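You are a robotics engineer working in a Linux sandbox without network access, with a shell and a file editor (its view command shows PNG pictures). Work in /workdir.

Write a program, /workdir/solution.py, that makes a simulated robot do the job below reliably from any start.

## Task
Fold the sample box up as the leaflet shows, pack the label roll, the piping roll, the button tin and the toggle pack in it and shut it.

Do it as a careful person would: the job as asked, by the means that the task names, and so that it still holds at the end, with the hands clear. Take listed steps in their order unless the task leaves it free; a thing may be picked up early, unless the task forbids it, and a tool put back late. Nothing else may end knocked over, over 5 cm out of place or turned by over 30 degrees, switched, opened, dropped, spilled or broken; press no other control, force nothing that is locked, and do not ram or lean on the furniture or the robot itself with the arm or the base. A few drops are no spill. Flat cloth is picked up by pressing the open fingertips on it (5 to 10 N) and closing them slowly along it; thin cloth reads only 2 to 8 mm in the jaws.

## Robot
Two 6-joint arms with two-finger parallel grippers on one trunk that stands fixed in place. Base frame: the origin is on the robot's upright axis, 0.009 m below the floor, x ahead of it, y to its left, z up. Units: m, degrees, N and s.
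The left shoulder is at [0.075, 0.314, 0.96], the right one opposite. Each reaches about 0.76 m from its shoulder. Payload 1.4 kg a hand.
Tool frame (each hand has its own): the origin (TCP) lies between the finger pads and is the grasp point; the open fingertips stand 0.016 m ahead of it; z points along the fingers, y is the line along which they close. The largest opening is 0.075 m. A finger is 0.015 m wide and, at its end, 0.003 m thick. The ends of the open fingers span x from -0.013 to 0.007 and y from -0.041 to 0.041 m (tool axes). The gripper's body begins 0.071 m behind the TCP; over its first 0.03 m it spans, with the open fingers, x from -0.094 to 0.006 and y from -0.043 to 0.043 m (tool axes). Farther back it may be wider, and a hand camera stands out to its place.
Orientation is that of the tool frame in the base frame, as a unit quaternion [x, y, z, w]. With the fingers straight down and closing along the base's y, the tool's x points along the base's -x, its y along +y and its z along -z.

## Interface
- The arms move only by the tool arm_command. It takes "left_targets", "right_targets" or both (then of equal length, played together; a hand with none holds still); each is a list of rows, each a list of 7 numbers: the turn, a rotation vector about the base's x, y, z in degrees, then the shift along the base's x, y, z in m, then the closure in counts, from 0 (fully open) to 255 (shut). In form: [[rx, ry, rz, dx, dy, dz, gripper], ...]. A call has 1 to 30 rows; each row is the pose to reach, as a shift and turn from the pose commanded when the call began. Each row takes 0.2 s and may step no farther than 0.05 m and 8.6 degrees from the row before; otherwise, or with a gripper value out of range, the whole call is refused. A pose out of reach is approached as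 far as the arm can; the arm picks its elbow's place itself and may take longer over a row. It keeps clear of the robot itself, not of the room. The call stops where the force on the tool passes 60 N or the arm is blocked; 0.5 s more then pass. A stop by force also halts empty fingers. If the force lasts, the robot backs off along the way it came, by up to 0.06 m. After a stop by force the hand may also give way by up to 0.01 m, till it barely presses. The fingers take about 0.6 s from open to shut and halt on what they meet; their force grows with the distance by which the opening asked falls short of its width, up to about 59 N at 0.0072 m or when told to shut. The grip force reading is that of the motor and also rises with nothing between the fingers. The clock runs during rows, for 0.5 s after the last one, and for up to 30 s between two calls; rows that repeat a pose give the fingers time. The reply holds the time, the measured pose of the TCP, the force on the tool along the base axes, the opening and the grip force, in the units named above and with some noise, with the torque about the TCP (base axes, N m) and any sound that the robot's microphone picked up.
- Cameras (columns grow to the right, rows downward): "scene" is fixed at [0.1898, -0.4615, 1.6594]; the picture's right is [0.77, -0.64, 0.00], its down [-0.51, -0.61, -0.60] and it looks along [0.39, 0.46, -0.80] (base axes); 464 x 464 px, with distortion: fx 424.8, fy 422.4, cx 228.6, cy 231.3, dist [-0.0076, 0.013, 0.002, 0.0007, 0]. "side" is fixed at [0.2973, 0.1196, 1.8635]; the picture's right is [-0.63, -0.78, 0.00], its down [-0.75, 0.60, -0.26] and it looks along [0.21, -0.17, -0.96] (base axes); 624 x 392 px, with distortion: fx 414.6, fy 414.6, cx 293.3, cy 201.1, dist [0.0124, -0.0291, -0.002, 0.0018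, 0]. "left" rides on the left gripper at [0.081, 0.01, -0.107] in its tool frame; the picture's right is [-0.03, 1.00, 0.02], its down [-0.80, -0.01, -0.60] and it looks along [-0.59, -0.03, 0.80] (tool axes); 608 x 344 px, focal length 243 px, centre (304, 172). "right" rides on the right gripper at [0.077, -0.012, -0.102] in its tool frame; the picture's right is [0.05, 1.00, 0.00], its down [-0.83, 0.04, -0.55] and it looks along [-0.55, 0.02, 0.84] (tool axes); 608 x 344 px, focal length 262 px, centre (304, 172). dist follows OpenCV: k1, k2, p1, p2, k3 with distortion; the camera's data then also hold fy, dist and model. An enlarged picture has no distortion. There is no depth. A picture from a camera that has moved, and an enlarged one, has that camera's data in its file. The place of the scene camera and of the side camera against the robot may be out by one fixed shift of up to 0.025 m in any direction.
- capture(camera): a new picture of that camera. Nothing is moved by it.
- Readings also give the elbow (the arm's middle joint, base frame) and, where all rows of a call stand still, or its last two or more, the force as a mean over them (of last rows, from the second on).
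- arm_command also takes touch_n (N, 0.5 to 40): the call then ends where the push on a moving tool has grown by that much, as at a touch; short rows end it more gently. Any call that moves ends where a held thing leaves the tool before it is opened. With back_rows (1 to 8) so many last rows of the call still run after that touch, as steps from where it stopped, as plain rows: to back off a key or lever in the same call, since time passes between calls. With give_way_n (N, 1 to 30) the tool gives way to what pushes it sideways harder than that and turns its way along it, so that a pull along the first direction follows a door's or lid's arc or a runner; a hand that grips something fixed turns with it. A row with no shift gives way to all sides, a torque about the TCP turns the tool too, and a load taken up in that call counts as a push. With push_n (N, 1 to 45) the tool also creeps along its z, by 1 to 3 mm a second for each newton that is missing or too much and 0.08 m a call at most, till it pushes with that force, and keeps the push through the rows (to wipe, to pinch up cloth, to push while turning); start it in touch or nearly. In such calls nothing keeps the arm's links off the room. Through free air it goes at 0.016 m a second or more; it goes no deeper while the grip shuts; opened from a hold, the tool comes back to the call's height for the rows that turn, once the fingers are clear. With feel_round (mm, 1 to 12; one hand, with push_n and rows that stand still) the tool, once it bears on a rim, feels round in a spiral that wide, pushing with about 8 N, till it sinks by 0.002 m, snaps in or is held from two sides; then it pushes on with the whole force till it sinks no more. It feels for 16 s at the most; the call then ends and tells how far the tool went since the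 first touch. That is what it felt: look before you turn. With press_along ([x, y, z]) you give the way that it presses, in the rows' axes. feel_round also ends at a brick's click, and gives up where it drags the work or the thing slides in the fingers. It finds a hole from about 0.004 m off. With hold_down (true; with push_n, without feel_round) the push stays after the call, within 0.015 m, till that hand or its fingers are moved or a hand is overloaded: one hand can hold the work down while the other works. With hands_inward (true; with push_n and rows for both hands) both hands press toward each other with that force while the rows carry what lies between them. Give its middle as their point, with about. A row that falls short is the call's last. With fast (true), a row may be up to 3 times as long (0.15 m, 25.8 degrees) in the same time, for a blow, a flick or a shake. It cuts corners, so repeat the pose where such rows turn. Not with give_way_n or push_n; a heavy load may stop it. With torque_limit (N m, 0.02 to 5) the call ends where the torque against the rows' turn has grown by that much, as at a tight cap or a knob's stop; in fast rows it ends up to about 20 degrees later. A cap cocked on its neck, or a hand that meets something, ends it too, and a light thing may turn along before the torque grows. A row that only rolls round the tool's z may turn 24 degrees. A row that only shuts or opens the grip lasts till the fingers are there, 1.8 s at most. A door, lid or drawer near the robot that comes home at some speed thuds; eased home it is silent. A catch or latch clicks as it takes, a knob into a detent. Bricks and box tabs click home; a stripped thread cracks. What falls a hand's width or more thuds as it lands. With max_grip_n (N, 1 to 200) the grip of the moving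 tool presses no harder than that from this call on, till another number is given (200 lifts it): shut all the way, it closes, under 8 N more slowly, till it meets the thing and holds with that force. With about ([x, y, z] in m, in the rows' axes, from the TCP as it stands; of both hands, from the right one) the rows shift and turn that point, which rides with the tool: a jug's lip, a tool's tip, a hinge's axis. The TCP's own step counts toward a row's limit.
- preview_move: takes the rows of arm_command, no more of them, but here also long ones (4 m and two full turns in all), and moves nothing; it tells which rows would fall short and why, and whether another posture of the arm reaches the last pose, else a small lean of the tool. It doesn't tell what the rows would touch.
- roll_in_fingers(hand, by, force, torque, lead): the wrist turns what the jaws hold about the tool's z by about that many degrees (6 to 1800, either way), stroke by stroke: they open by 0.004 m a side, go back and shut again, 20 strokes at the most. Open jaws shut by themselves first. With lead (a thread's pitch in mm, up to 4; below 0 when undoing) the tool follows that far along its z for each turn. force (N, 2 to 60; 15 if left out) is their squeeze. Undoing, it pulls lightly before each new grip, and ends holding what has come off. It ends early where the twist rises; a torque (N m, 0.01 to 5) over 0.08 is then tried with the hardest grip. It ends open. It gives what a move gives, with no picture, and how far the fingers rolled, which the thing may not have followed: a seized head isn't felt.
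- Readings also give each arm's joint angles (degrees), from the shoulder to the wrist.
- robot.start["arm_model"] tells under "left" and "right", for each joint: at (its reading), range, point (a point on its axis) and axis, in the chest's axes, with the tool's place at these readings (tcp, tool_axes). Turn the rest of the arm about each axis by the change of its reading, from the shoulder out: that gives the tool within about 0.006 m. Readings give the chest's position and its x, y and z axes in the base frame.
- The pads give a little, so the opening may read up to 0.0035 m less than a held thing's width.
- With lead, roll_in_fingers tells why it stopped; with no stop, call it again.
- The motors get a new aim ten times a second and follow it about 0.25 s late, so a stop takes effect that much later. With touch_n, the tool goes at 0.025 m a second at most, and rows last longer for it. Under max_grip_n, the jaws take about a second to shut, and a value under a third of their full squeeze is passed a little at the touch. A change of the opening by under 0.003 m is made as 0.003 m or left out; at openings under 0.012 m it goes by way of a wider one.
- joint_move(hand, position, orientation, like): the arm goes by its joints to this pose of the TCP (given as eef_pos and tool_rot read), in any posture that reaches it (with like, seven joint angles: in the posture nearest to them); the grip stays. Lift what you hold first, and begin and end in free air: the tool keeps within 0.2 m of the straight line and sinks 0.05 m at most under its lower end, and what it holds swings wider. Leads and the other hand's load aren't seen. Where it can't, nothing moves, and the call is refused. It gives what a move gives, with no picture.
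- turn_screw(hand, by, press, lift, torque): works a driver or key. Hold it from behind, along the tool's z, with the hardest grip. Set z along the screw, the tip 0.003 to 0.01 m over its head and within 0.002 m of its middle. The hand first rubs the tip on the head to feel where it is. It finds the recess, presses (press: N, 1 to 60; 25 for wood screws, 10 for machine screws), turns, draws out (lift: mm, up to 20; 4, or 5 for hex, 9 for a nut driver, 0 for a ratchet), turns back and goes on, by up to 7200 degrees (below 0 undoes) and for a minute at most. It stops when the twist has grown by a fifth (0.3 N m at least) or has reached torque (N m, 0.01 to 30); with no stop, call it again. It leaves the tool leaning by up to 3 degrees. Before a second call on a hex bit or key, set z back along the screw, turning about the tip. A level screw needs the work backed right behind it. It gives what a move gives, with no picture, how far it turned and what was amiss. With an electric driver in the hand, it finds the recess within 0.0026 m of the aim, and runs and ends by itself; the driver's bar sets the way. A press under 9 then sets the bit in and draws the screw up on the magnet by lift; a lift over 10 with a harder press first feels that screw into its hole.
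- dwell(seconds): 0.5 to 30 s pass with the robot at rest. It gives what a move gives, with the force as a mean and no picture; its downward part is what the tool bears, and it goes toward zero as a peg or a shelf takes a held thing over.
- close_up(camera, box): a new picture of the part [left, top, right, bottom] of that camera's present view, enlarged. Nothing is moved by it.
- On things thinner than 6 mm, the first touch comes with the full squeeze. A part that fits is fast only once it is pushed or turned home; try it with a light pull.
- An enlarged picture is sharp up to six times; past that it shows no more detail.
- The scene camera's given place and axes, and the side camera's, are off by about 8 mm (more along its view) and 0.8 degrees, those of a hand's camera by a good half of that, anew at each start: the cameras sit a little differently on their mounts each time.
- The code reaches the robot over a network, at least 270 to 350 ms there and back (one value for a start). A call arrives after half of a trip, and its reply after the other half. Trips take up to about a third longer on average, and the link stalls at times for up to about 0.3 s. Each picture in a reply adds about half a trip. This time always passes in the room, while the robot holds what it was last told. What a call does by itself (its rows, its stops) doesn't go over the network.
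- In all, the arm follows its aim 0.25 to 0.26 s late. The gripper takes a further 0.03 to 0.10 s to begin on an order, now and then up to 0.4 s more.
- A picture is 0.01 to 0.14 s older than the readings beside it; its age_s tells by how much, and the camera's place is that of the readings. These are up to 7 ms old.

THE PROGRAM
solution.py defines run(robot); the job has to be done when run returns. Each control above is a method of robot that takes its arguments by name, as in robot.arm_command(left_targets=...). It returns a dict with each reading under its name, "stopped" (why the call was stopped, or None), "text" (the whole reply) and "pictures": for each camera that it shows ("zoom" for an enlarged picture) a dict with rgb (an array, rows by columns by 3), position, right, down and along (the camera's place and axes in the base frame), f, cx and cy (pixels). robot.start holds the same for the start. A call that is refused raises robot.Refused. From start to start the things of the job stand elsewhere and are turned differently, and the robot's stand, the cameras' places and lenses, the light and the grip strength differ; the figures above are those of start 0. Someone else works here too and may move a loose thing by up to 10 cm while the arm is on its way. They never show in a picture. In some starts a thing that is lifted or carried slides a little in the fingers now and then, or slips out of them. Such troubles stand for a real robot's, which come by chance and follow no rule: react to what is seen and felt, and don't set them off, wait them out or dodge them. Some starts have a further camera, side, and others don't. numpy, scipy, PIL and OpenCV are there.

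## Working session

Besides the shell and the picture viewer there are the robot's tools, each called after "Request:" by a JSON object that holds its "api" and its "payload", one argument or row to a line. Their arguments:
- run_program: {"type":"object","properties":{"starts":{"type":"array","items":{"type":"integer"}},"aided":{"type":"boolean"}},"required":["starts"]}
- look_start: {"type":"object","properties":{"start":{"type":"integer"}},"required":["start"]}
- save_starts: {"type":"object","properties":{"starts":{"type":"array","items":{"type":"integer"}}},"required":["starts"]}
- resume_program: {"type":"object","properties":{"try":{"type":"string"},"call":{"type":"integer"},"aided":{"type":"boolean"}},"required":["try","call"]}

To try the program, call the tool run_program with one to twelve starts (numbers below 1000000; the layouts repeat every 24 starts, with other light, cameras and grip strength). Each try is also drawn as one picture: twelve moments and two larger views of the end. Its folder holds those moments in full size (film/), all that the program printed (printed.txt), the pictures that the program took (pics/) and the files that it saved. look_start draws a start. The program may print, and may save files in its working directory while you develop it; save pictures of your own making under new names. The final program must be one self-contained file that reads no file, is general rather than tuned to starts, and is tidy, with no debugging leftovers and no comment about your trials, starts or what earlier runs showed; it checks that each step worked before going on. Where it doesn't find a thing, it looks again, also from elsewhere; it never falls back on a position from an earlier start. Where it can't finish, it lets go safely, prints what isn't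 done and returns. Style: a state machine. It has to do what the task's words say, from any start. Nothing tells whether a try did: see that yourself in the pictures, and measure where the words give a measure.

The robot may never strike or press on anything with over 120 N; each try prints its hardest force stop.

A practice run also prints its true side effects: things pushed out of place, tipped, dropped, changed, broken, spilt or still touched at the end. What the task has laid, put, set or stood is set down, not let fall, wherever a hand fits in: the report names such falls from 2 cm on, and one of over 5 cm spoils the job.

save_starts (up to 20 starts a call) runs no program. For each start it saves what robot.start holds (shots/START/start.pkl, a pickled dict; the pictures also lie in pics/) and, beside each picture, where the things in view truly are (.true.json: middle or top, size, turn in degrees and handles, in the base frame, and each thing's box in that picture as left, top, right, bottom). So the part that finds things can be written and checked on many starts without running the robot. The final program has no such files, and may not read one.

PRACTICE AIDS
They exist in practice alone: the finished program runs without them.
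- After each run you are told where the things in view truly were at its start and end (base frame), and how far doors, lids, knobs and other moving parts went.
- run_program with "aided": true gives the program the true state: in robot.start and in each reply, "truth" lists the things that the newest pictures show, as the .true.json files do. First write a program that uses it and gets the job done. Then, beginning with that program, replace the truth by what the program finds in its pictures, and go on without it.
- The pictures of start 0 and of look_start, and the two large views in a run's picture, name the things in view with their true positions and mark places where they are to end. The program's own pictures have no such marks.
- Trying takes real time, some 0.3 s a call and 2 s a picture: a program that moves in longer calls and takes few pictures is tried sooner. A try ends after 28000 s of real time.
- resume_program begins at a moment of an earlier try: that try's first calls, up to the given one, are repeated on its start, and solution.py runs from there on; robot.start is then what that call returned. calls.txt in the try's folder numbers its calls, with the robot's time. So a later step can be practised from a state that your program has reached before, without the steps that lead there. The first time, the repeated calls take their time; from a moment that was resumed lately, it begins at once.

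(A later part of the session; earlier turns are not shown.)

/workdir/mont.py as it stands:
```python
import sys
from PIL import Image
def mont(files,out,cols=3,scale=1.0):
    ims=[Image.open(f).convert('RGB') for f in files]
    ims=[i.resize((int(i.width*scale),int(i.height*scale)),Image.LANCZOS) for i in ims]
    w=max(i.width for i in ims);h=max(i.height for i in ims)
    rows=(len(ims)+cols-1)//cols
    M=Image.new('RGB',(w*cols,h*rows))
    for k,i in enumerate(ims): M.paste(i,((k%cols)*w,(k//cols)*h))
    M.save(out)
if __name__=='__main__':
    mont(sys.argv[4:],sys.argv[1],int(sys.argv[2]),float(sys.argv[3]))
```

```bash
cd /workdir && python3 -c "
import importlib
for m in ['mujoco','matplotlib','numba','torch','skimage','sklearn','cv2','scipy','numpy','trimesh','shapely']:
    try: print(m, importlib.import_module(m).__version__)
    except Exception as e: print(m,'no')
"; which gcc g++ cc; cat > solution.py <<'EOF'
from PIL import Image
import pickle, time, os, sys
import numpy as np
from scipy.spatial.transform import Rotation as Ro
def proj(p,X):
    d=np.asarray(X)-p['position']; z=d@p['along']
    return np.array([p['cx']+p['f']*(d@p['right'])/z,p['cy']+p['f']*(d@p['down'])/z]),z
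def run(robot):
    print(os.getcwd(), os.path.exists('/workdir/mont.py'))
    S=robot.start
    def z(name,cam,X,rad):
        p=S['pictures'][cam]; u,d=proj(p,X); r=rad*p['f']/d
        r=robot.close_up(camera=cam,box=[int(u[0]-r),int(u[1]-r),int(u[0]+r),int(u[1]+r)])
        p=r['pictures']['zoom']
        pickle.dump(dict(p),open(name+'.pkl','wb'))
        Image.fromarray(p['rgb']).save(name+'.png')
    b=S['truth'][0]; c=np.array(b['centre']); R=Ro.from_euler('z',b['yaw'],degrees=True)
    for k,(x,y) in enumerate([(-.07,-.1),(.07,-.1),(-.07,.06),(.07,.06),(-.07,.22),(.07,.22)]):
        z('b%d'%k,'side',c+R.apply([x,y,0]),.1)
    t=time.time()
    r=robot.arm_command(right_targets=[[0,0,0,0.01*i,0.03*i,0,0] for i in range(1,11)])
    print(time.time()-t); print(r['text']); print(r.keys(), r['pictures'].keys(), type(r['pictures']))
    print([t['name'] for t in r.get('truth',[])])
    t=time.time()
    r=robot.arm_command(right_targets=[[0,0,0,0,0,-0.01*i,255] for i in range(1,6)])
    print(time.time()-t); print(r['text']); print(r['pictures'].keys())
    t=time.time()
    r=robot.dwell(seconds=0.5)
    print(time.time()-t); print(r['text']); print(r.keys())
    r=robot.preview_move(right_targets=[[0,0,0,0.1*i,0,0,255] for i in range(1,6)])
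    print(r['text'])
    t=time.time()
    r=robot.capture(camera='right')
    print(time.time()-t); print(r['text']); print(r.keys())
EOF
```

```text
mujoco 3.10.0
matplotlib no
numba no
torch no
skimage no
sklearn no
cv2 4.12.0
scipy 1.16.1
numpy 2.3.5
trimesh no
shapely nowhich: no gcc in (/usr/local/sbin:/usr/local/bin:/usr/sbin:/usr/bin:/sbin:/bin)
which: no g++ in (/usr/local/sbin:/usr/local/bin:/usr/sbin:/usr/bin:/sbin:/bin)
which: no cc in (/usr/local/sbin:/usr/local/bin:/usr/sbin:/usr/bin:/sbin:/bin)
```

Request:
{"api": "run_program", "payload": {
  "starts": [0],
  "aided": true
}}

```text
start 0: the program ran to its end; ended at 11 s after 11 calls; force stops 0; side effects: none; picture: runs/003_start0/film.png
truly, at the start (base frame, m): sample box middle [0.462, 0.105, 0.75], turned -63.0 degrees; label roll middle [0.498, -0.111, 0.759]; sample box inside top [0.464, 0.106, 0.752], turned -63.0 degrees; piping roll middle [0.482, -0.208, 0.759]; button tin middle [0.45, 0.304, 0.759], turned 62.0 degrees; toggle pack middle [0.584, 0.346, 0.76], turned -33.0 degrees; sample box left side middle [0.413, 0.203, 0.75], turned to 0.0 degrees (shut 90.0, open 0.0); sample box left front ear middle [0.326, 0.159, 0.75], turned to -0.0 degrees (shut 90.0, open 0.0); sample box left back ear middle [0.497, 0.246, 0.75], turned to 0.0 degrees (shut 90.0, open 0.0)
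truly, at the end (base frame, m): sample box middle [0.462, 0.105, 0.75], turned -63.0 degrees; label roll middle [0.498, -0.111, 0.759]; sample box inside top [0.464, 0.106, 0.752], turned -63.0 degrees; piping roll middle [0.482, -0.208, 0.759]; button tin middle [0.45, 0.304, 0.759], turned 62.0 degrees; toggle pack middle [0.584, 0.346, 0.76], turned -33.0 degrees; sample box right front ear middle [0.425, -0.037, 0.75], turned to -0.0 degrees (shut 90.0, open 0.0); sample box inner wall middle [0.33, 0.038, 0.75], turned to -0.0 degrees (shut 90.0, open 0.0); sample box wall top middle [0.353, 0.05, 0.75], turned to -0.0 degrees (shut 90.0, open 0.0); sample box right side middle [0.512, 0.006, 0.75], turned to 0.0 degrees (shut 90.0, open 0.0); sample box front wall middle [0.377, 0.062, 0.75], turned to -0.0 degrees (shut 90.0, open 0.0); sample box right back ear middle [0.596, 0.049, 0.75], turned to 0.0 degrees (shut 90.0, open 0.0); sample box left front ear middle [0.326, 0.159, 0.75], turned to -0.0 degrees (shut 90.0, open 0.0); sample box back wall middle [0.547, 0.148, 0.75], turned to -0.0 degrees (shut 90.0, open 0.0); sample box left side middle [0.413, 0.203, 0.75], turned to 0.0 degrees (shut 90.0, open 0.0); sample box right lid wing middle [0.675, 0.1, 0.75], turned to 0.0 degrees (shut 90.0, open 0.0)
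truly, parts that move: sample box left side turns from 90 (shut) to 0 (open) degrees: 0 at the start, 0 to 0 on the way, 0 at the end; sample box left front ear turns from 90 (shut) to 0 (open) degrees: -0 at the start, -0 to -0 on the way, -0 at the end; sample box left back ear turns from 90 (shut) to 0 (open) degrees: 0 at the start, 0 to 0 on the way, 0 at the end; sample box right front ear turns from 90 (shut) to 0 (open) degrees: -0 at the start, -0 to -0 on the way, -0 at the end; sample box inner wall turns from 90 (shut) to 0 (open) degrees: -0 at the start, -0 to -0 on the way, -0 at the end; sample box wall top turns from 90 (shut) to 0 (open) degrees: -0 at the start, -0 to -0 on the way, -0 at the end; sample box right side turns from 90 (shut) to 0 (open) degrees: 0 at the start, 0 to 0 on the way, 0 at the end; sample box front wall turns from 90 (shut) to 0 (open) degrees: -0 at the start, -0 to -0 on the way, -0 at the end
e box front wall', 'sample box right back ear', 'sample box left front ear', 'sample box back wall', 'sample box left side', 'sample box right lid wing']
1.0537924766540527
clock: 8.3
left_eef_pos: [0.2291, 0.4978, 1.0098]
left_tool_rot: [-0.003, 1.0, 0.005, -0.003]
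left_contact_force: [-0.2, 0.3, -0.8]
left_wrist_torque: [-0.01, -0.01, 0.03]
left_finger_gap: 0.0751
left_finger_force: 0.0
left_joint angles: [-42.6, 4.2, 0.0, 93.5, 82.1, 90.6, -42.1]
left_elbow: [0.089, 0.3269, 1.223]
right_eef_pos: [0.3904, -0.1221, 0.9173]
right_tool_rot: [0.002, 1.0, 0.005, 0.003]
right_contact_force: [0.9, -0.5, 0.9]
right_wrist_torque: [0.01, 0.0, 0.0]
right_finger_gap: 0.0
right_finger_force: 41.4
right_joint angles: [25.3, 32.3, 0.0, 77.3, 69.9, 89.7, 25.6]
right_elbow: [0.2051, -0.2309, 1.183]
right joints allow a turn about the tool's z of: [90.0, -150.0]
chest position: [0.0, -0.0001, 0.96]
chest axes: [[1.0, 0.0, 0.0], [0.0, 1.0, 0.0], [0.0, 0.0, 1.0]]
dict_keys([])
0.6083261966705322
clock: 9.7
left_eef_pos: [0.2291, 0.4978, 1.0098]
left_tool_rot: [-0.003, 1.0, 0.005, -0.003]
left_contact_force: [0.0, 0.5, -0.6]
left_mean force: [-0.29, -0.1, 0.22]
left_wrist_torque: [0.0, -0.01, -0.04]
left_finger_gap: 0.0751
left_finger_force: 0.1
left_joint angles: [-42.6, 4.2, 0.0, 93.5, 82.1, 90.6, -42.1]
left_elbow: [0.089, 0.3269, 1.223]
right_eef_pos: [0.3923, -0.1209, 0.917]
right_tool_rot: [0.002, 1.0, 0.006, 0.008]
right_contact_force: [-0.2, -0.3, 1.3]
right_mean force: [0.2, -0.32, 1.32]
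right_wrist_torque: [-0.03, -0.01, 0.0]
right_finger_gap: 0.0
right_finger_force: 41.0
right_joint angles: [25.3, 32.3, 0.0, 77.3, 69.4, 89.7, 25.6]
right_elbow: [0.2051, -0.2309, 1.183]
chest position: [0.0, -0.0001, 0.96]
chest axes: [[1.0, 0.0, 0.0], [0.0, 1.0, 0.0], [0.0, 0.0, 1.0]]
dict_keys(['stopped', 'text', 'clock', 'left_eef_pos', 'left_tool_rot', 'left_contact_force', 'left_mean force', 'left_wrist_torque', 'left_finger_gap', 'left_finger_force', 'left_joint angles', 'left_elbow', 'right_eef_pos', 'right_tool_rot', 'right_contact_force', 'right_mean force', 'right_wrist_torque', 'right_finger_gap', 'right_finger_force', 'right_joint angles', 'right_elbow', 'chest position', 'chest axes', 'truth', 'pictures'])
right hand would fall short: row 1, 2, 3, 4, 5 (row 1: joint 4 at its end (1 is at the shoulder); short by 0.014 m and 0.0 degrees; no clear posture reaches the last pose from here)
0.491748571395874
taken
dict_keys(['stopped', 'text', 'taken', 'truth', 'pictures'])
```

```bash
cd /workdir && cat $(ls -d runs/* | tail -1)/printed.txt | cut -c1-600 | grep -v '^left_\|^chest'; cat $(ls -d runs/* | tail -1)/calls.txt | cut -c1-200; ls $(ls -d runs/* | tail -1)/pics
```

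```text
/workdir/runs/003_start0 True
1.7397150993347168
clock: 6.5
right_eef_pos: [0.3935, -0.122, 0.96]
right_tool_rot: [-0.004, 1.0, 0.007, 0.01]
right_contact_force: [-3.6, -1.5, -1.5]
right_wrist_torque: [-0.05, -0.02, 0.03]
right_finger_gap: 0.0751
right_finger_force: 0.1
right_joint angles: [25.2, 32.0, 0.0, 67.8, 78.8, 89.7, 24.7]
right_elbow: [0.205, -0.232, 1.1841]
right joints allow a turn about the tool's z of: [90.0, -150.0]
dict_keys(['stopped', 'text', 'clock', 'left_eef_pos', 'left_tool_rot', 'left_contact_force', 'left_wrist_torque', 'left_finger_gap', 'left_finger_force', 'left_joint angles', 'left_elbow', 'right_eef_pos', 'right_tool_rot', 'right_contact_force', 'right_wrist_torque', 'right_finger_gap', 'right_finger_force', 'right_joint angles', 'right_elbow', "right joints allow a turn about the tool's z of", 'chest position', 'chest axes', 'truth', 'pictures']) dict_keys([]) <class 'dict'>
['sample box', 'label roll', 'sample box inside', 'piping roll', 'button tin', 'toggle pack', 'sample box right front ear', 'sample box inner wall', 'sample box wall top', 'sample box right side', 'sample box front wall', 'sample box right back ear', 'sample box left front ear', 'sample box back wall', 'sample box left side', 'sample box right lid wing']
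1.0537924766540527
clock: 8.3
right_eef_pos: [0.3904, -0.1221, 0.9173]
right_tool_rot: [0.002, 1.0, 0.005, 0.003]
right_contact_force: [0.9, -0.5, 0.9]
right_wrist_torque: [0.01, 0.0, 0.0]
right_finger_gap: 0.0
right_finger_force: 41.4
right_joint angles: [25.3, 32.3, 0.0, 77.3, 69.9, 89.7, 25.6]
right_elbow: [0.2051, -0.2309, 1.183]
right joints allow a turn about the tool's z of: [90.0, -150.0]
dict_keys([])
0.6083261966705322
clock: 9.7
right_eef_pos: [0.3923, -0.1209, 0.917]
right_tool_rot: [0.002, 1.0, 0.006, 0.008]
right_contact_force: [-0.2, -0.3, 1.3]
right_mean force: [0.2, -0.32, 1.32]
right_wrist_torque: [-0.03, -0.01, 0.0]
right_finger_gap: 0.0
right_finger_force: 41.0
right_joint angles: [25.3, 32.3, 0.0, 77.3, 69.4, 89.7, 25.6]
right_elbow: [0.2051, -0.2309, 1.183]
dict_keys(['stopped', 'text', 'clock', 'left_eef_pos', 'left_tool_rot', 'left_contact_force', 'left_mean force', 'left_wrist_torque', 'left_finger_gap', 'left_finger_force', 'left_joint angles', 'left_elbow', 'right_eef_pos', 'right_tool_rot', 'right_contact_force', 'right_mean force', 'right_wrist_torque', 'right_finger_gap', 'right_finger_force', 'right_joint angles', 'right_elbow', 'chest position', 'chest axes', 'truth', 'pictures'])
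right hand would fall short: row 1, 2, 3, 4, 5 (row 1: joint 4 at its end (1 is at the shoulder); short by 0.014 m and 0.0 degrees; no clear posture reaches the last pose from here)
0.491748571395874
taken
dict_keys(['stopped', 'text', 'taken', 'truth', 'pictures'])
1 0.2 s close_up
2 0.8 s close_up
3 1.5 s close_up
4 2.1 s close_up
5 2.7 s close_up
6 3.3 s close_up
7 6.5 s arm_command
8 8.3 s arm_command
9 9.7 s dwell
10 10.0 s preview_move
11 10.4 s capture
000_left.json
000_left.png
000_right.json
000_right.png
000_scene.json
000_scene.png
000_side.json
000_side.png
001_zoom.json
001_zoom.png
002_zoom.json
002_zoom.png
003_zoom.json
003_zoom.png
004_zoom.json
004_zoom.png
005_zoom.json
005_zoom.png
006_zoom.json
006_zoom.png
012_right.json
012_right.png
```

```bash
cd /workdir && cat > /tmp/r.py <<'EOF'
import pickle,numpy as np,cv2
from scipy.spatial.transform import Rotation as Ro
c=np.array([0.462,0.105,0.752]);R=Ro.from_euler('z',-63,degrees=True).as_matrix()
s=3.2
xs=np.arange(-180,180,1/s);ys=np.arange(-220,330,1/s)
Y,X=np.meshgrid(ys,xs)
P=c+np.stack([X,Y,0*X],-1)/1000@R.T
out=np.zeros(X.shape+(3,),np.uint8);best=np.full(X.shape,1e9)
for k in range(6):
    p=pickle.load(open(f'runs/003_start0/b{k}.pkl','rb'))
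    d=P-p['position'];z=d@p['along']
    u=(p['cx']+p['f']*(d@p['right'])/z).astype('f4');v=(p['cy']+p['f']*(d@p['down'])/z).astype('f4')
    h,w=p['rgb'].shape[:2]
    im=cv2.remap(p['rgb'],u,v,cv2.INTER_CUBIC)
    sc=np.maximum(abs(u-w/2)/w,abs(v-h/2)/h)
    m=(sc<best)&(sc<.5);out[m]=im[m];best[m]=sc[m]
cv2.imwrite('v/blank.png',out[...,::-1])
EOF
python3 /tmp/r.py
```

```text
(no output)
```

View /workdir/v/blank.png

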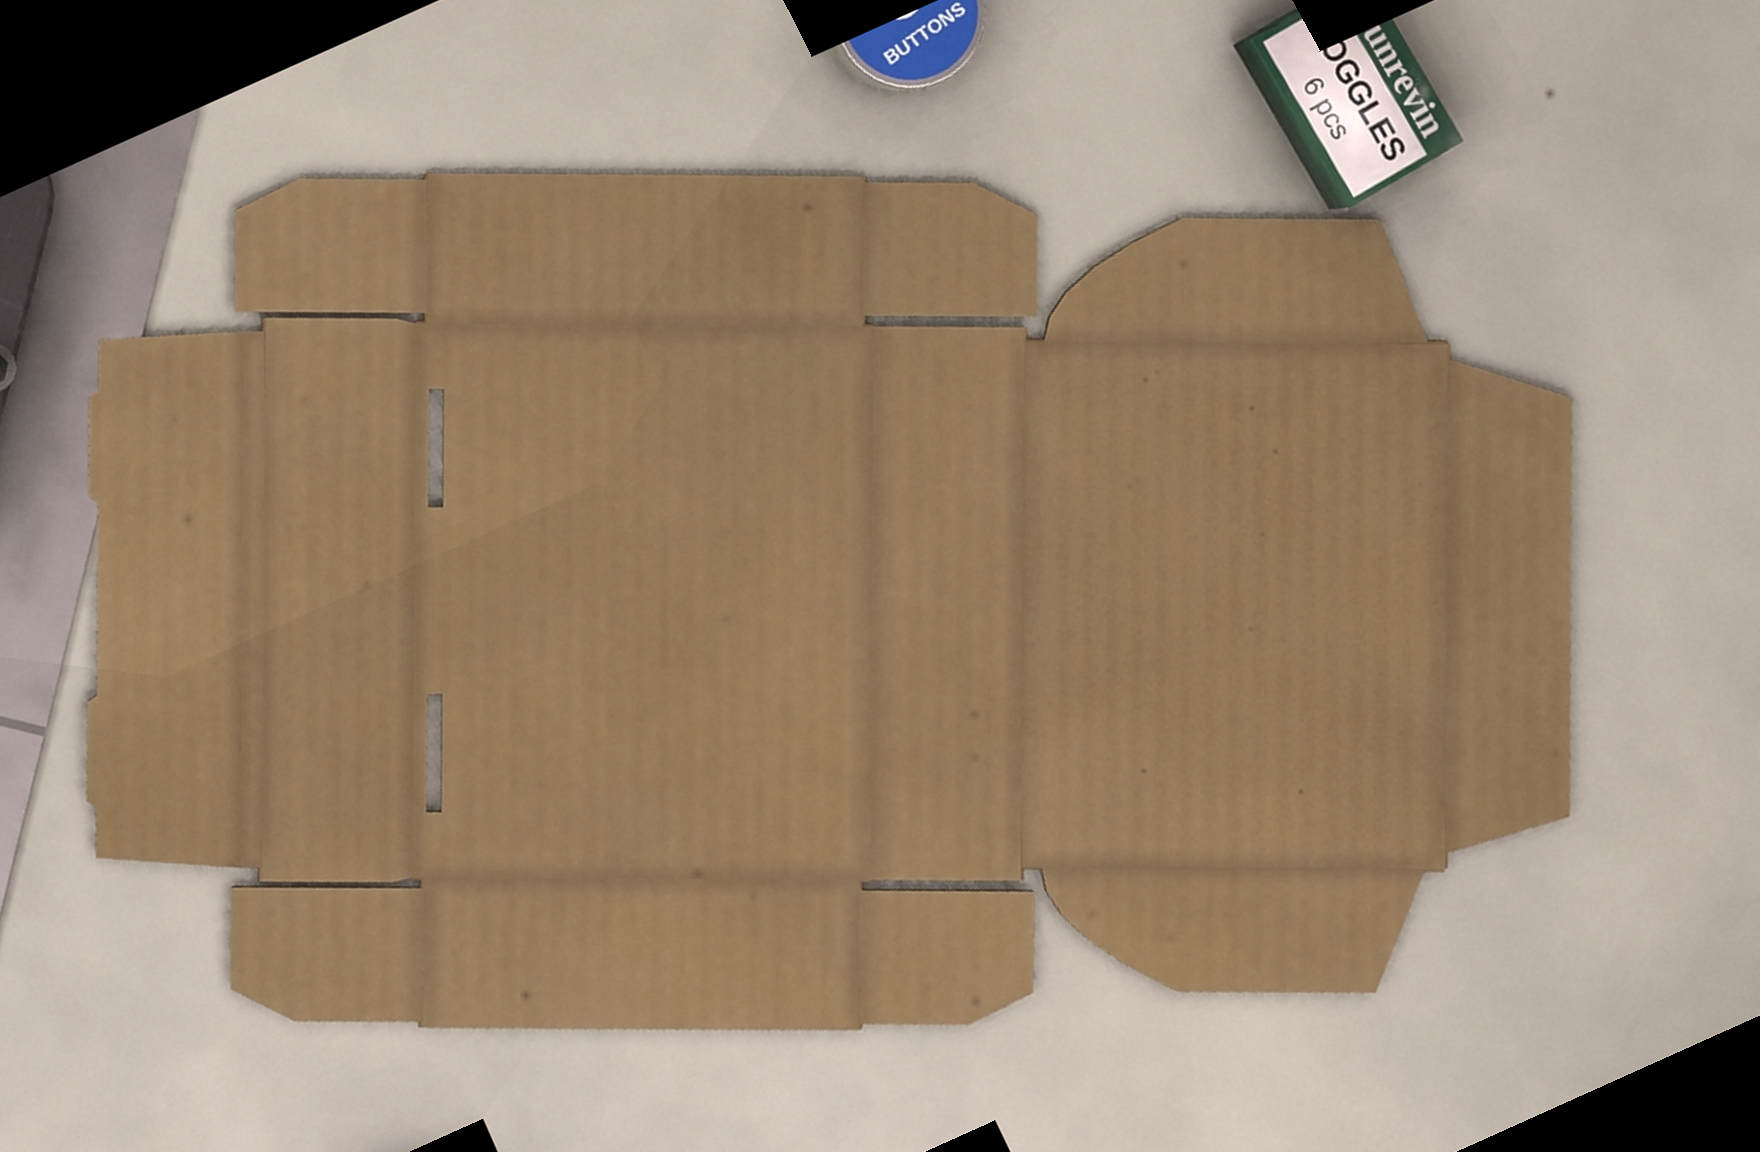

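```bash
mkdir -p /workdir/dev && cd /workdir
cat > dev/kin.py <<'EOF'
import numpy as np
from scipy.spatial.transform import Rotation as Ro
A=lambda *v: np.array(v,float)
def unit(v): v=np.asarray(v,float); return v/np.linalg.norm(v)
def rot(ax,deg): return Ro.from_rotvec(unit(ax)*np.radians(deg)).as_matrix()
def rz(d): return rot([0,0,1],d)
def rv(R): return Ro.from_matrix(R).as_rotvec(degrees=True)
def pose(p,R=np.eye(3)):
    T=np.eye(4);T[:3,:3]=R;T[:3,3]=p;return T
def fk_model(m,q):
    T=np.eye(4)
    for j in range(7):
        if j==2: continue
        R=rot(m['axis'][j],q[j]-m['at'][j]);p=np.array(m['point'][j]);T=T@pose(p-R@p,R)
    T=T@pose(m['tcp'],np.array(m['tool_axes']).T);T[2,3]+=.96
    return T
L1,L2,L3,L4,OFF=.264,np.hypot(.245,.06),.0739,.1662,.0445
BEND=np.degrees(np.arctan2(.06,.245))
LIM=A([-148,173],[-88,118],[2,175],[-88,88],[2,178],[-118,118])
def ik(hand,T,full=False):
    s=1 if hand=='left' else -1
    x,z=T[:3,0],T[:3,2]
    W=T[:3,3]-OFF*x-L4*z-A(.06,.3*s,.96)
    az=np.arctan2(W[1],W[0]);r=A(np.cos(az),np.sin(az),0);n=A(-r[1],r[0],0)
    d=unit(z-(z@n)*n);P=W-L3*d
    u,w=P@r-.02,P[2];D=np.hypot(u,w)
    c=(D*D-L1*L1-L2*L2)/(2*L1*L2)
    e=np.arccos(np.clip(c,-1,1))
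    q2=np.degrees(np.arctan2(u,w)-np.arctan2(L2*np.sin(e),L1+L2*np.cos(e)))
    q3=np.degrees(e)+BEND
    q4=np.degrees(np.arctan2(d@r,d[2]))%360-q2-q3
    q5=90+s*np.degrees(np.arcsin(z@n))
    a5=np.cross(n,d)
    q6=-s*np.degrees(np.arctan2(np.cross(a5,x)@z,a5@x))
    q=A(-s*np.degrees(az),q2,q3,q4,q5,q6)
    if c>1: q[2]=-1000*(D-L1-L2)
    if full:
        B=A(.06,.3*s,.96);E=B+.02*r+L1*(np.sin(np.radians(q2))*r+np.cos(np.radians(q2))*A(0,0,1))
        return q,dict(S=B+.02*r,E=E,P=P+B,W=W+B,n=n,a5=a5,d=d,B=B)
    return q
def margin(hand,T):
    q=ik(hand,T);m=np.minimum(q-LIM[:,0],LIM[:,1]-q);m[2]=min(q[2]-25,m[2]);return m.min()
EOF
python3 - <<'EOF'
import sys;sys.path.insert(0,'dev')
from kin import *
import pickle
np.set_printoptions(precision=2,suppress=True)
rng=np.random.default_rng(0)
for i in (0,3,7):
    S=pickle.load(open(f'shots/{i}/start.pkl','rb'))
    for h in('left','right'):
        m=S['arm_model'][h]
        for k in range(2):
            q=np.array(m['at'])+k*rng.uniform(-40,40,7);q[2]=0
            T=fk_model(m,q);print(h,np.delete(q,2),ik(h,T)-np.delete(q,2))
        p=S['pictures'][h];R=Ro.from_quat(S[h+'_tool_rot']).as_matrix()
        print('   cam',R.T@(p['position']-S[h+'_eef_pos'])*1000,R.T@p['along'],p['f'],p['cx'],p['cy'],p['rgb'].shape,[k for k in p])
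EOF
```

```text
left [-42.59   4.2   93.48  82.14  90.62 -42.12] [ 0.08  0.07 -0.02 -0.05 -0.    0.07]
left [-24.23   7.69 118.75  42.36 119.21 -79.43] [ 0.08  0.07  0.03 -0.06  0.01  0.08]
   cam [  80.88   10.54 -105.52] [-0.6  -0.03  0.8 ] 243.3 304.0 172.0 (344, 608, 3) ['position', 'right', 'down', 'along', 'f', 'cx', 'cy', 'age_s', 'rgb']
right [-23.88   6.54 102.76  70.7   90.09 -23.18] [ 0.04  0.11 -0.09 -0.02  0.    0.04]
right [-53.94  20.19 111.99  61.39 129.87  15.29] [-0.02  0.1  -0.1  -0.02  0.01 -0.03]
   cam [  76.67  -11.73 -102.88] [-0.55  0.02  0.84] 261.8 304.0 172.0 (344, 608, 3) ['position', 'right', 'down', 'along', 'f', 'cx', 'cy', 'age_s', 'rgb']
left [28.8  11.59 86.92 81.2  90.38 28.19] [-0.03  0.1  -0.08 -0.02 -0.   -0.04]
left [ 13.62  10.46 121.64  69.82  96.1   13.94] [-0.02  0.12 -0.06 -0.06  0.   -0.02]
   cam [  86.36    7.04 -102.29] [-0.57 -0.05  0.82] 262.6 304.0 172.0 (344, 608, 3) ['position', 'right', 'down', 'along', 'f', 'cx', 'cy', 'age_s', 'rgb']
right [14.99 19.96 84.34 75.72 89.51 14.53] [-0.02  0.11 -0.11 -0.01  0.   -0.02]
right [ 41.6   42.93 114.46  40.41  76.4  -13.45] [ 0.02  0.11 -0.14  0.01 -0.01  0.02]
   cam [  82.89   -8.49 -105.51] [-0.67  0.05  0.74] 253.5 304.0 172.0 (344, 608, 3) ['position', 'right', 'down', 'along', 'f', 'cx', 'cy', 'age_s', 'rgb']
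left [ 9.87  5.8  88.46 85.75 90.26  9.65] [-0.02  0.1  -0.08 -0.03  0.   -0.02]
left [ 16.3  -10.3   64.42 121.12  79.47 -21.91] [ 0.07  0.07 -0.03 -0.06  0.01  0.07]
   cam [  84.75   11.69 -104.73] [-0.6  -0.08  0.79] 281.9 304.0 172.0 (344, 608, 3) ['position', 'right', 'down', 'along', 'f', 'cx', 'cy', 'age_s', 'rgb']
right [46.36 21.07 87.83 71.03 90.52 45.43] [-0.05  0.09 -0.1  -0.    0.   -0.05]
right [ 85.97  56.99 108.45  70.82  92.86  68.29] [-0.08  0.04 -0.02 -0.03  0.07 -0.05]
   cam [  83.02  -13.33 -104.02] [-0.65  0.12  0.75] 238.0 304.0 172.0 (344, 608, 3) ['position', 'right', 'down', 'along', 'f', 'cx', 'cy', 'age_s', 'rgb']
```

```bash
cd /workdir && cat > dev/bot.py <<'EOF'
import pickle,time
from kin import *
from PIL import Image
np.set_printoptions(precision=1,suppress=True,linewidth=200)
HANDS=('left','right')
DOWN=np.diag([-1.,1,-1])
def proj(p,X):
    d=np.asarray(X)-p['position']; z=d@p['along']
    return np.stack([p['cx']+p['f']*(d@p['right'])/z,p['cy']+p.get('fy',p['f'])*(d@p['down'])/z],-1),z
def read_pose(r,h): return pose(r[h+'_eef_pos'],Ro.from_quat(r[h+'_tool_rot']).as_matrix())
def blend(a,b,t):
    return pose(a[:3,3]*(1-t)+b[:3,3]*t,Ro.from_rotvec(rv(b[:3,:3]@a[:3,:3].T)*t,degrees=True).as_matrix()@a[:3,:3])
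class Bot:
    def __init__(s,robot):
        s.robot=robot;s.r=robot.start;s.n=0
        s.cmd={h:read_pose(s.r,h) for h in HANDS};s.grip={h:0 for h in HANDS}
        s.cams=dict(s.r['pictures']);s.truth={};s.note(s.r)
    def note(s,r):
        s.seen={t['name'].replace('sample box ',''):t for t in r.get('truth',[])}
        s.truth.update(s.seen)
    def call(s,f,**k):
        r=getattr(s.robot,f)(**k);s.n+=1;s.note(r)
        if 'clock' in r: s.r=r
        return r
    def at(s,h): return read_pose(s.r,h)
    def play(s,rows,**kw):
        n=max(len(v) for v in rows.values())
        rows={h:v+[v[-1]]*(n-len(v)) for h,v in rows.items()}
        for i in range(0,n,30):
            a={h+'_targets':[[*map(float,rv(T[:3,:3]@s.cmd[h][:3,:3].T)),*map(float,T[:3,3]-s.cmd[h][:3,3]),float(g)] for T,g in v[i:i+30]] for h,v in rows.items()}
            r=s.call('arm_command',**a,**kw)
            for h,v in rows.items(): s.cmd[h],s.grip[h]=v[i:i+30][-1]
            ex=[l for l in r['text'].split('\n') if not l.startswith(('left_','right_','chest','clock','left joints','right joints'))]
            if ex or r['stopped']: print('  #',s.n,r['stopped'],ex)
            if r['stopped']:
                for h in rows: s.cmd[h]=s.at(h)
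                return r
        return r
    def move(s,step=.025,turn=7,hold=0,kw={},**w):
        w={h:(v if isinstance(v,list) else [v]) for h,v in w.items()}
        m=max(len(v) for v in w.values())
        cur={h:(s.cmd[h],s.grip[h]) for h in w};rows={h:[] for h in w}
        for k in range(m):
            nx={}
            for h,v in w.items():
                e=v[min(k,len(v)-1)];nx[h]=e if isinstance(e,tuple) else (e,cur[h][1])
            n=max(int(np.ceil(max(np.linalg.norm(nx[h][0][:3,3]-cur[h][0][:3,3])/step,np.linalg.norm(rv(nx[h][0][:3,:3]@cur[h][0][:3,:3].T))/turn,1e-6))) for h in w)
            for h in w: rows[h]+=[(blend(cur[h][0],nx[h][0],(i+1)/n),cur[h][1]+(nx[h][1]-cur[h][1])*(i+1)/n) for i in range(n)]
            cur=nx
        for h in w:
            rows[h]+=[rows[h][-1]]*hold
            mm=[margin(h,T) for T,_ in rows[h]]
            if min(mm)<0: print('  !reach',h,int(np.argmin(mm)),len(mm),ik(h,rows[h][int(np.argmin(mm))][0]))
        return s.play(rows,**kw)
    def save(s,name,p):
        p=dict(p);p['truth']=dict(s.truth);p['read']={h:s.at(h) for h in HANDS};p['cmd']=dict(s.cmd);p['r']={k:v for k,v in s.r.items() if k not in('pictures','truth')}
        pickle.dump(p,open(name+'.pkl','wb'));Image.fromarray(p['rgb']).save(name+'.png');return p
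    def cap(s,cam,name=None):
        p=s.call('capture',camera=cam)['pictures'][cam];s.cams[cam]=p
        return s.save(name or '%03d_%s'%(s.n,cam),p)
    def zoom(s,cam,X,rad,name=None):
        p=s.cams[cam];u,d=proj(p,X);r=rad*p['f']/d;H,W=p['rgb'].shape[:2]
        box=[max(0,int(u[0]-r)),max(0,int(u[1]-r)),min(W,int(u[0]+r)),min(H,int(u[1]+r))]
        return s.save(name or '%03d_z%s'%(s.n+1,cam),s.call('close_up',camera=cam,box=box)['pictures']['zoom'])
    def angles(s): return ' '.join('%s=%.0f'%(n,t['now']) for n,t in sorted(s.seen.items()) if 'now' in t and abs(t['now'])>.4)
    def show(s,tag=''):
        b=s.truth.get('sample box',{})
        print('[%d]'%s.n,tag,'|',s.angles(),'| box',b.get('centre'),b.get('yaw'),b.get('tilt'))
        for h in HANDS: print('     ',h[0],'lag',(s.at(h)[:3,3]-s.cmd[h][:3,3])*1000,rv(s.at(h)[:3,:3]@s.cmd[h][:3,:3].T),'F',s.r[h+'_contact_force'],'gap %.1f'%(1000*s.r[h+'_finger_gap']))
EOF
cat > solution.py <<'EOF'
import sys;sys.path.insert(0,'/workdir/dev')
from bot import *
def run(robot):
    b=Bot(robot)
    C=b.cams['scene']['position']
    b.move(right=pose([.25,-.45,1.0],DOWN))
    X=A(.50,.05,1.05)
    v=unit(C-X)
    # view along tool y
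    def best(axis,sg):
        out=[]
        for a in range(0,360,10):
            z=rot(v,a)@unit(np.cross(v,[0,0,1]))
            if axis=='y': y=sg*v;x=np.cross(y,z)
            else: x=sg*v;y=np.cross(z,x)
            R=np.c_[x,y,z];T=pose(X+.05*z,R);out.append((margin('left',T),T))
        return max(out,key=lambda e:e[0])
    for axis,sg in (('y',1),('y',-1),('x',1),('x',-1)):
        m,T=best(axis,sg);print(axis,sg,m)
        if m<0: continue
        try: b.call('joint_move',hand='left',position=list(T[:3,3]),orientation=list(Ro.from_matrix(T[:3,:3]).as_quat()))
        except robot.Refused as e: print(e);continue
        b.cmd['left']=T
        for g in (0,255):
            b.move(left=(T,g),hold=4);b.show()
            P=b.at('left')
            b.zoom('scene',P[:3,3]-.1*P[:3,2],.17,f'g{axis}{sg}_{g}_far')
            b.zoom('scene',P[:3,3]-.03*P[:3,2]-.02*P[:3,0],.075,f'g{axis}{sg}_{g}')
    b.cap('left','h255')
EOF
```

```text
(no output)
```

Request:
{"api": "run_program", "payload": {
  "starts": [2],
  "aided": true
}}

```text
start 2: the program ran to its end; ended at 30 s after 23 calls; force stops 0; side effects: none; picture: runs/004_start2/film.png
truly, at the start (base frame, m): sample box middle [0.395, -0.072, 0.741], turned -75.0 degrees; label roll middle [0.477, 0.178, 0.75]; sample box inside top [0.397, -0.071, 0.742], turned -75.0 degrees; piping roll middle [0.305, 0.258, 0.75]; button tin middle [0.242, -0.261, 0.749], turned 76.0 degrees; toggle pack middle [0.202, -0.356, 0.749], turned -4.0 degrees; sample box right front ear middle [0.33, -0.203, 0.741], turned to -0.0 degrees (shut 90.0, open 0.0); sample box right side middle [0.424, -0.178, 0.741], turned to 0.0 degrees (shut 90.0, open 0.0); sample box wall top middle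 [0.277, -0.103, 0.741], turned to -0.0 degrees (shut 90.0, open 0.0); sample box inner wall middle [0.252, -0.11, 0.741], turned to 0.0 degrees (shut 90.0, open 0.0); sample box front wall middle [0.303, -0.096, 0.741], turned to -0.0 degrees (shut 90.0, open 0.0); sample box left front ear middle [0.273, 0.01, 0.741], turned to -0.0 degrees (shut 90.0, open 0.0); sample box left side middle [0.367, 0.035, 0.741], turned to 0.0 degrees (shut 90.0, open 0.0); sample box right back ear middle [0.515, -0.153, 0.741], turned to 0.0 degrees (shut 90.0, open 0.0); sample box left back ear middle [0.459, 0.059, 0.741], turned to 0.0 degrees (shut 90.0, open 0.0); sample box back wall middle [0.487, -0.047, 0.741], turned to -0.0 degrees (shut 90.0, open 0.0)
truly, at the end (base frame, m): sample box middle [0.395, -0.072, 0.741], turned -75.0 degrees; label roll middle [0.477, 0.178, 0.75]; sample box inside top [0.397, -0.071, 0.742], turned -75.0 degrees; piping roll middle [0.305, 0.258, 0.75]; button tin middle [0.242, -0.261, 0.749], turned 76.0 degrees; toggle pack middle [0.202, -0.356, 0.749], turned -4.0 degrees; sample box left lid wing middle [0.552, 0.073, 0.741], turned to 0.0 degrees (shut 90.0, open 0.0); sample box lid middle [0.574, -0.024, 0.741], turned to -0.0 degrees (shut 90.0, open 0.0); sample box back wall middle [0.487, -0.047, 0.741], turned to -0.0 degrees (shut 90.0, open 0.0); sample box left back ear middle [0.459, 0.059, 0.741], turned to 0.0 degrees (shut 90.0, open 0.0); sample box lid flap middle [0.657, -0.002, 0.741], turned to 0.0 degrees (shut 90.0, open 0.0); sample box right lid wing middle [0.603, -0.119, 0.741], turned to 0.0 degrees (shut 90.0, open 0.0); sample box left side middle [0.367, 0.035, 0.741], turned to 0.0 degrees (shut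 90.0, open 0.0); sample box right back ear middle [0.515, -0.153, 0.741], turned to 0.0 degrees (shut 90.0, open 0.0); sample box right side middle [0.424, -0.178, 0.741], turned to 0.0 degrees (shut 90.0, open 0.0); sample box right front ear middle [0.33, -0.203, 0.741], turned to -0.0 degrees (shut 90.0, open 0.0)
truly, parts that move: sample box right front ear turns from 90 (shut) to 0 (open) degrees: -0 at the start, -0 to -0 on the way, -0 at the end; sample box right side turns from 90 (shut) to 0 (open) degrees: 0 at the start, 0 to 0 on the way, 0 at the end; sample box wall top turns from 90 (shut) to 0 (open) degrees: -0 at the start, -0 to -0 on the way, -0 at the end; sample box inner wall turns from 90 (shut) to 0 (open) degrees: 0 at the start, 0 to 0 on the way, 0 at the end; sample box front wall turns from 90 (shut) to 0 (open) degrees: -0 at the start, -0 to -0 on the way, -0 at the end; sample box left front ear turns from 90 (shut) to 0 (open) degrees: -0 at the start, -0 to -0 on the way, -0 at the end; sample box left side turns from 90 (shut) to 0 (open) degrees: 0 at the start, 0 to 0 on the way, 0 at the end; sample box right back ear turns from 90 (shut) to 0 (open) degrees: 0 at the start, 0 to 0 on the way, 0 at the end
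y 1 63.333458733137704
[3]  |  | box [0.395, -0.072, 0.741] -75.0 0
      l lag [ 1.  2. 10.] [-0.3 -0.5  1. ] F [1.1, -0.8, 1.2] gap 74.9
      r lag [-2.8  1.7 -0.5] [-0.3  0.1 -0.3] F [-1.3, 1.9, -1.6] gap 74.9
[6]  |  | box [0.395, -0.072, 0.741] -75.0 0
      l lag [ 0.6  1.8 10.1] [-0.4 -0.4  0.6] F [0.1, -0.2, 0.9] gap 0.0
      r lag [-2.8  1.7 -0.5] [-0.3  0.1 -0.3] F [-2.6, 2.0, -1.6] gap 74.9
y -1 -0.946016870558509
x 1 1.9336886146837458
[10]  |  | box [0.395, -0.072, 0.741] -75.0 0
      l lag [-1.1 -3.3  1.4] [-2.3 -0.4  0.2] F [1.3, -1.5, 1.6] gap 74.5
      r lag [-2.8  1.7 -0.5] [-0.3  0.1 -0.3] F [-1.1, 1.5, -1.8] gap 74.9
[13]  |  | box [0.395, -0.072, 0.741] -75.0 0
      l lag [-0.9 -3.4  1.1] [-2.2 -0.4  0.3] F [-1.2, 0.6, -0.5] gap 0.0
      r lag [-2.8  1.7 -0.5] [-0.3  0.1 -0.3] F [-1.5, 2.4, -0.9] gap 74.9
x -1 62.33273315735018
[17]  |  | box [0.395, -0.072, 0.741] -75.0 0
      l lag [  3.5   1.2 -11.3] [1.1 1.  0.4] F [2.8, -1.4, -0.3] gap 74.9
      r lag [-2.8  1.7 -0.5] [-0.2  0.1 -0.3] F [-2.2, 1.8, -0.7] gap 74.9
[20]  |  | box [0.395, -0.072, 0.741] -75.0 0
      l lag [  3.4   1.2 -11.3] [1.1 1.  0.4] F [3.5, -1.6, 0.8] gap 0.0
      r lag [-2.8  1.7 -0.5] [-0.2  0.1 -0.3] F [-1.4, 1.7, -1.8] gap 74.9
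```

```bash
cd /workdir/runs/004_start2 && python3 ../../mont.py ../../v/a.png 3 1.1 gy1_255_far.png gx1_0_far.png gx-1_0_far.png gy1_255.png gx1_255.png gx1_0.png gx-1_255.png gx-1_0.png gx1_255_far.png
```

```text
(no output)
```

View /workdir/v/a.png

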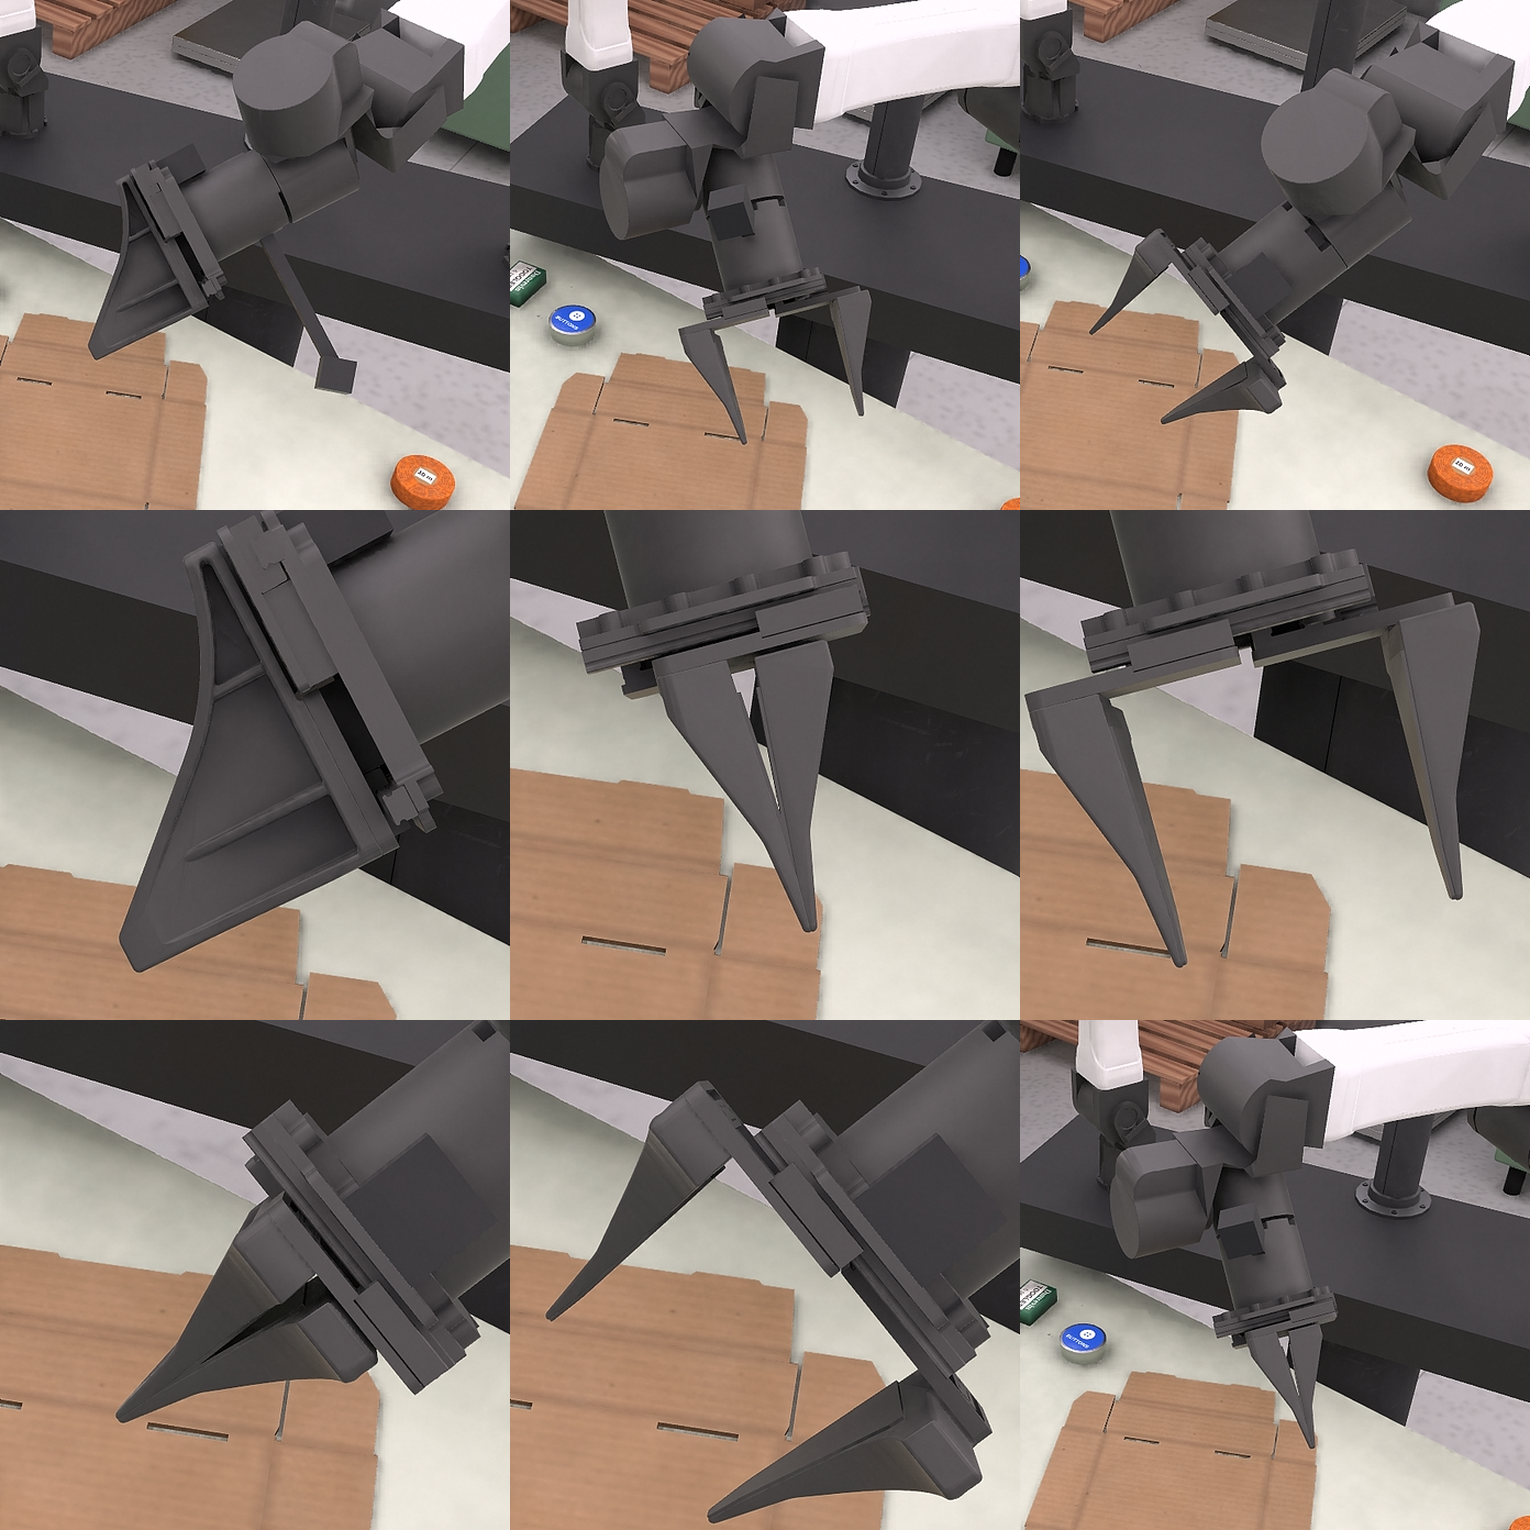

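```bash
cd /workdir
cat >> dev/bot.py <<'EOF'
PARTS={'left side':(-110.2,0),'right side':(110.2,0),'front wall':(0,-95.2),'back wall':(0,95.1),'lid':(0,184.9),'lid flap':(0,270.7),'inner wall':(0,-148.3),'wall top':(0,-122),
'left front ear':(-110,-97.4),'right front ear':(110,-97.4),'left back ear':(-110,94.85),'right back ear':(110,94.85),'left lid wing':(-99.5,188.4),'right lid wing':(99.5,188.4),'sample box':(0,0)}
PIV={'left side':(-86.45,0),'right side':(86.45,0),'front wall':(0,-71.7),'back wall':(0,71.7)}
def true_box(T,flat=False):
    a=[(0,0)];b=[T['sample box']['centre'][:2]]
    for n,t in T.items():
        if n in PIV: a.append(PIV[n]);b.append(t['pivot'][:2])
        if flat and n in PARTS: a.append(PARTS[n]);b.append(t['centre'][:2])
    a=np.array(a)@[1,1j]/1000;b=np.array(b)@[1,1j];y0=np.radians(T['sample box']['yaw'])
    k=np.sum((b-b.mean())*np.conj(a-a.mean()))+.003*np.exp(1j*y0);k/=abs(k);c=b.mean()-k*a.mean()
    return pose([c.real,c.imag,T['sample box']['centre'][2]],rz(np.degrees(np.angle(k))))
def aim(z,x):
    z=unit(z);y=unit(np.cross(z,x));return np.c_[np.cross(y,z),y,z]
EOF
cat > solution.py <<'EOF'
import sys;sys.path.insert(0,'/workdir/dev')
from bot import *
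def run(robot):
    b=Bot(robot)
    B=true_box(b.truth,True)
    rng=np.random.default_rng(1)
    home={'left':pose([.25,.45,.95],DOWN),'right':pose([.25,-.45,.95],DOWN)}
    b.move(step=.04,**home)
    b.cap('scene');b.cap('side')
    for h,s in (('left',1),('right',-1)):
        k=0
        while k<14:
            X=(B@[rng.uniform(-.12,.12),rng.uniform(-.12,.2),rng.uniform(.06,.12),1])[:3]
            az=np.degrees(np.arctan2(X[1]-.3*s,X[0]-.06))
            R=rz(az)@rot([0,1,0],-rng.uniform(0,35))@rot([1,0,0],rng.uniform(-25,25))@rz(rng.uniform(-80,80))@DOWN
            T=pose(X,R)
            if margin(h,T)<8 or min(margin(h,blend(b.cmd[h],T,t)) for t in np.linspace(0,1,9))<0: continue
            g=(0,255,128)[k%3]
            b.move(step=.04,hold=3,**{h:(T,g)});b.cap(h);k+=1
        b.move(step=.04,**{h:home[h]})
EOF
```

```text
(no output)
```

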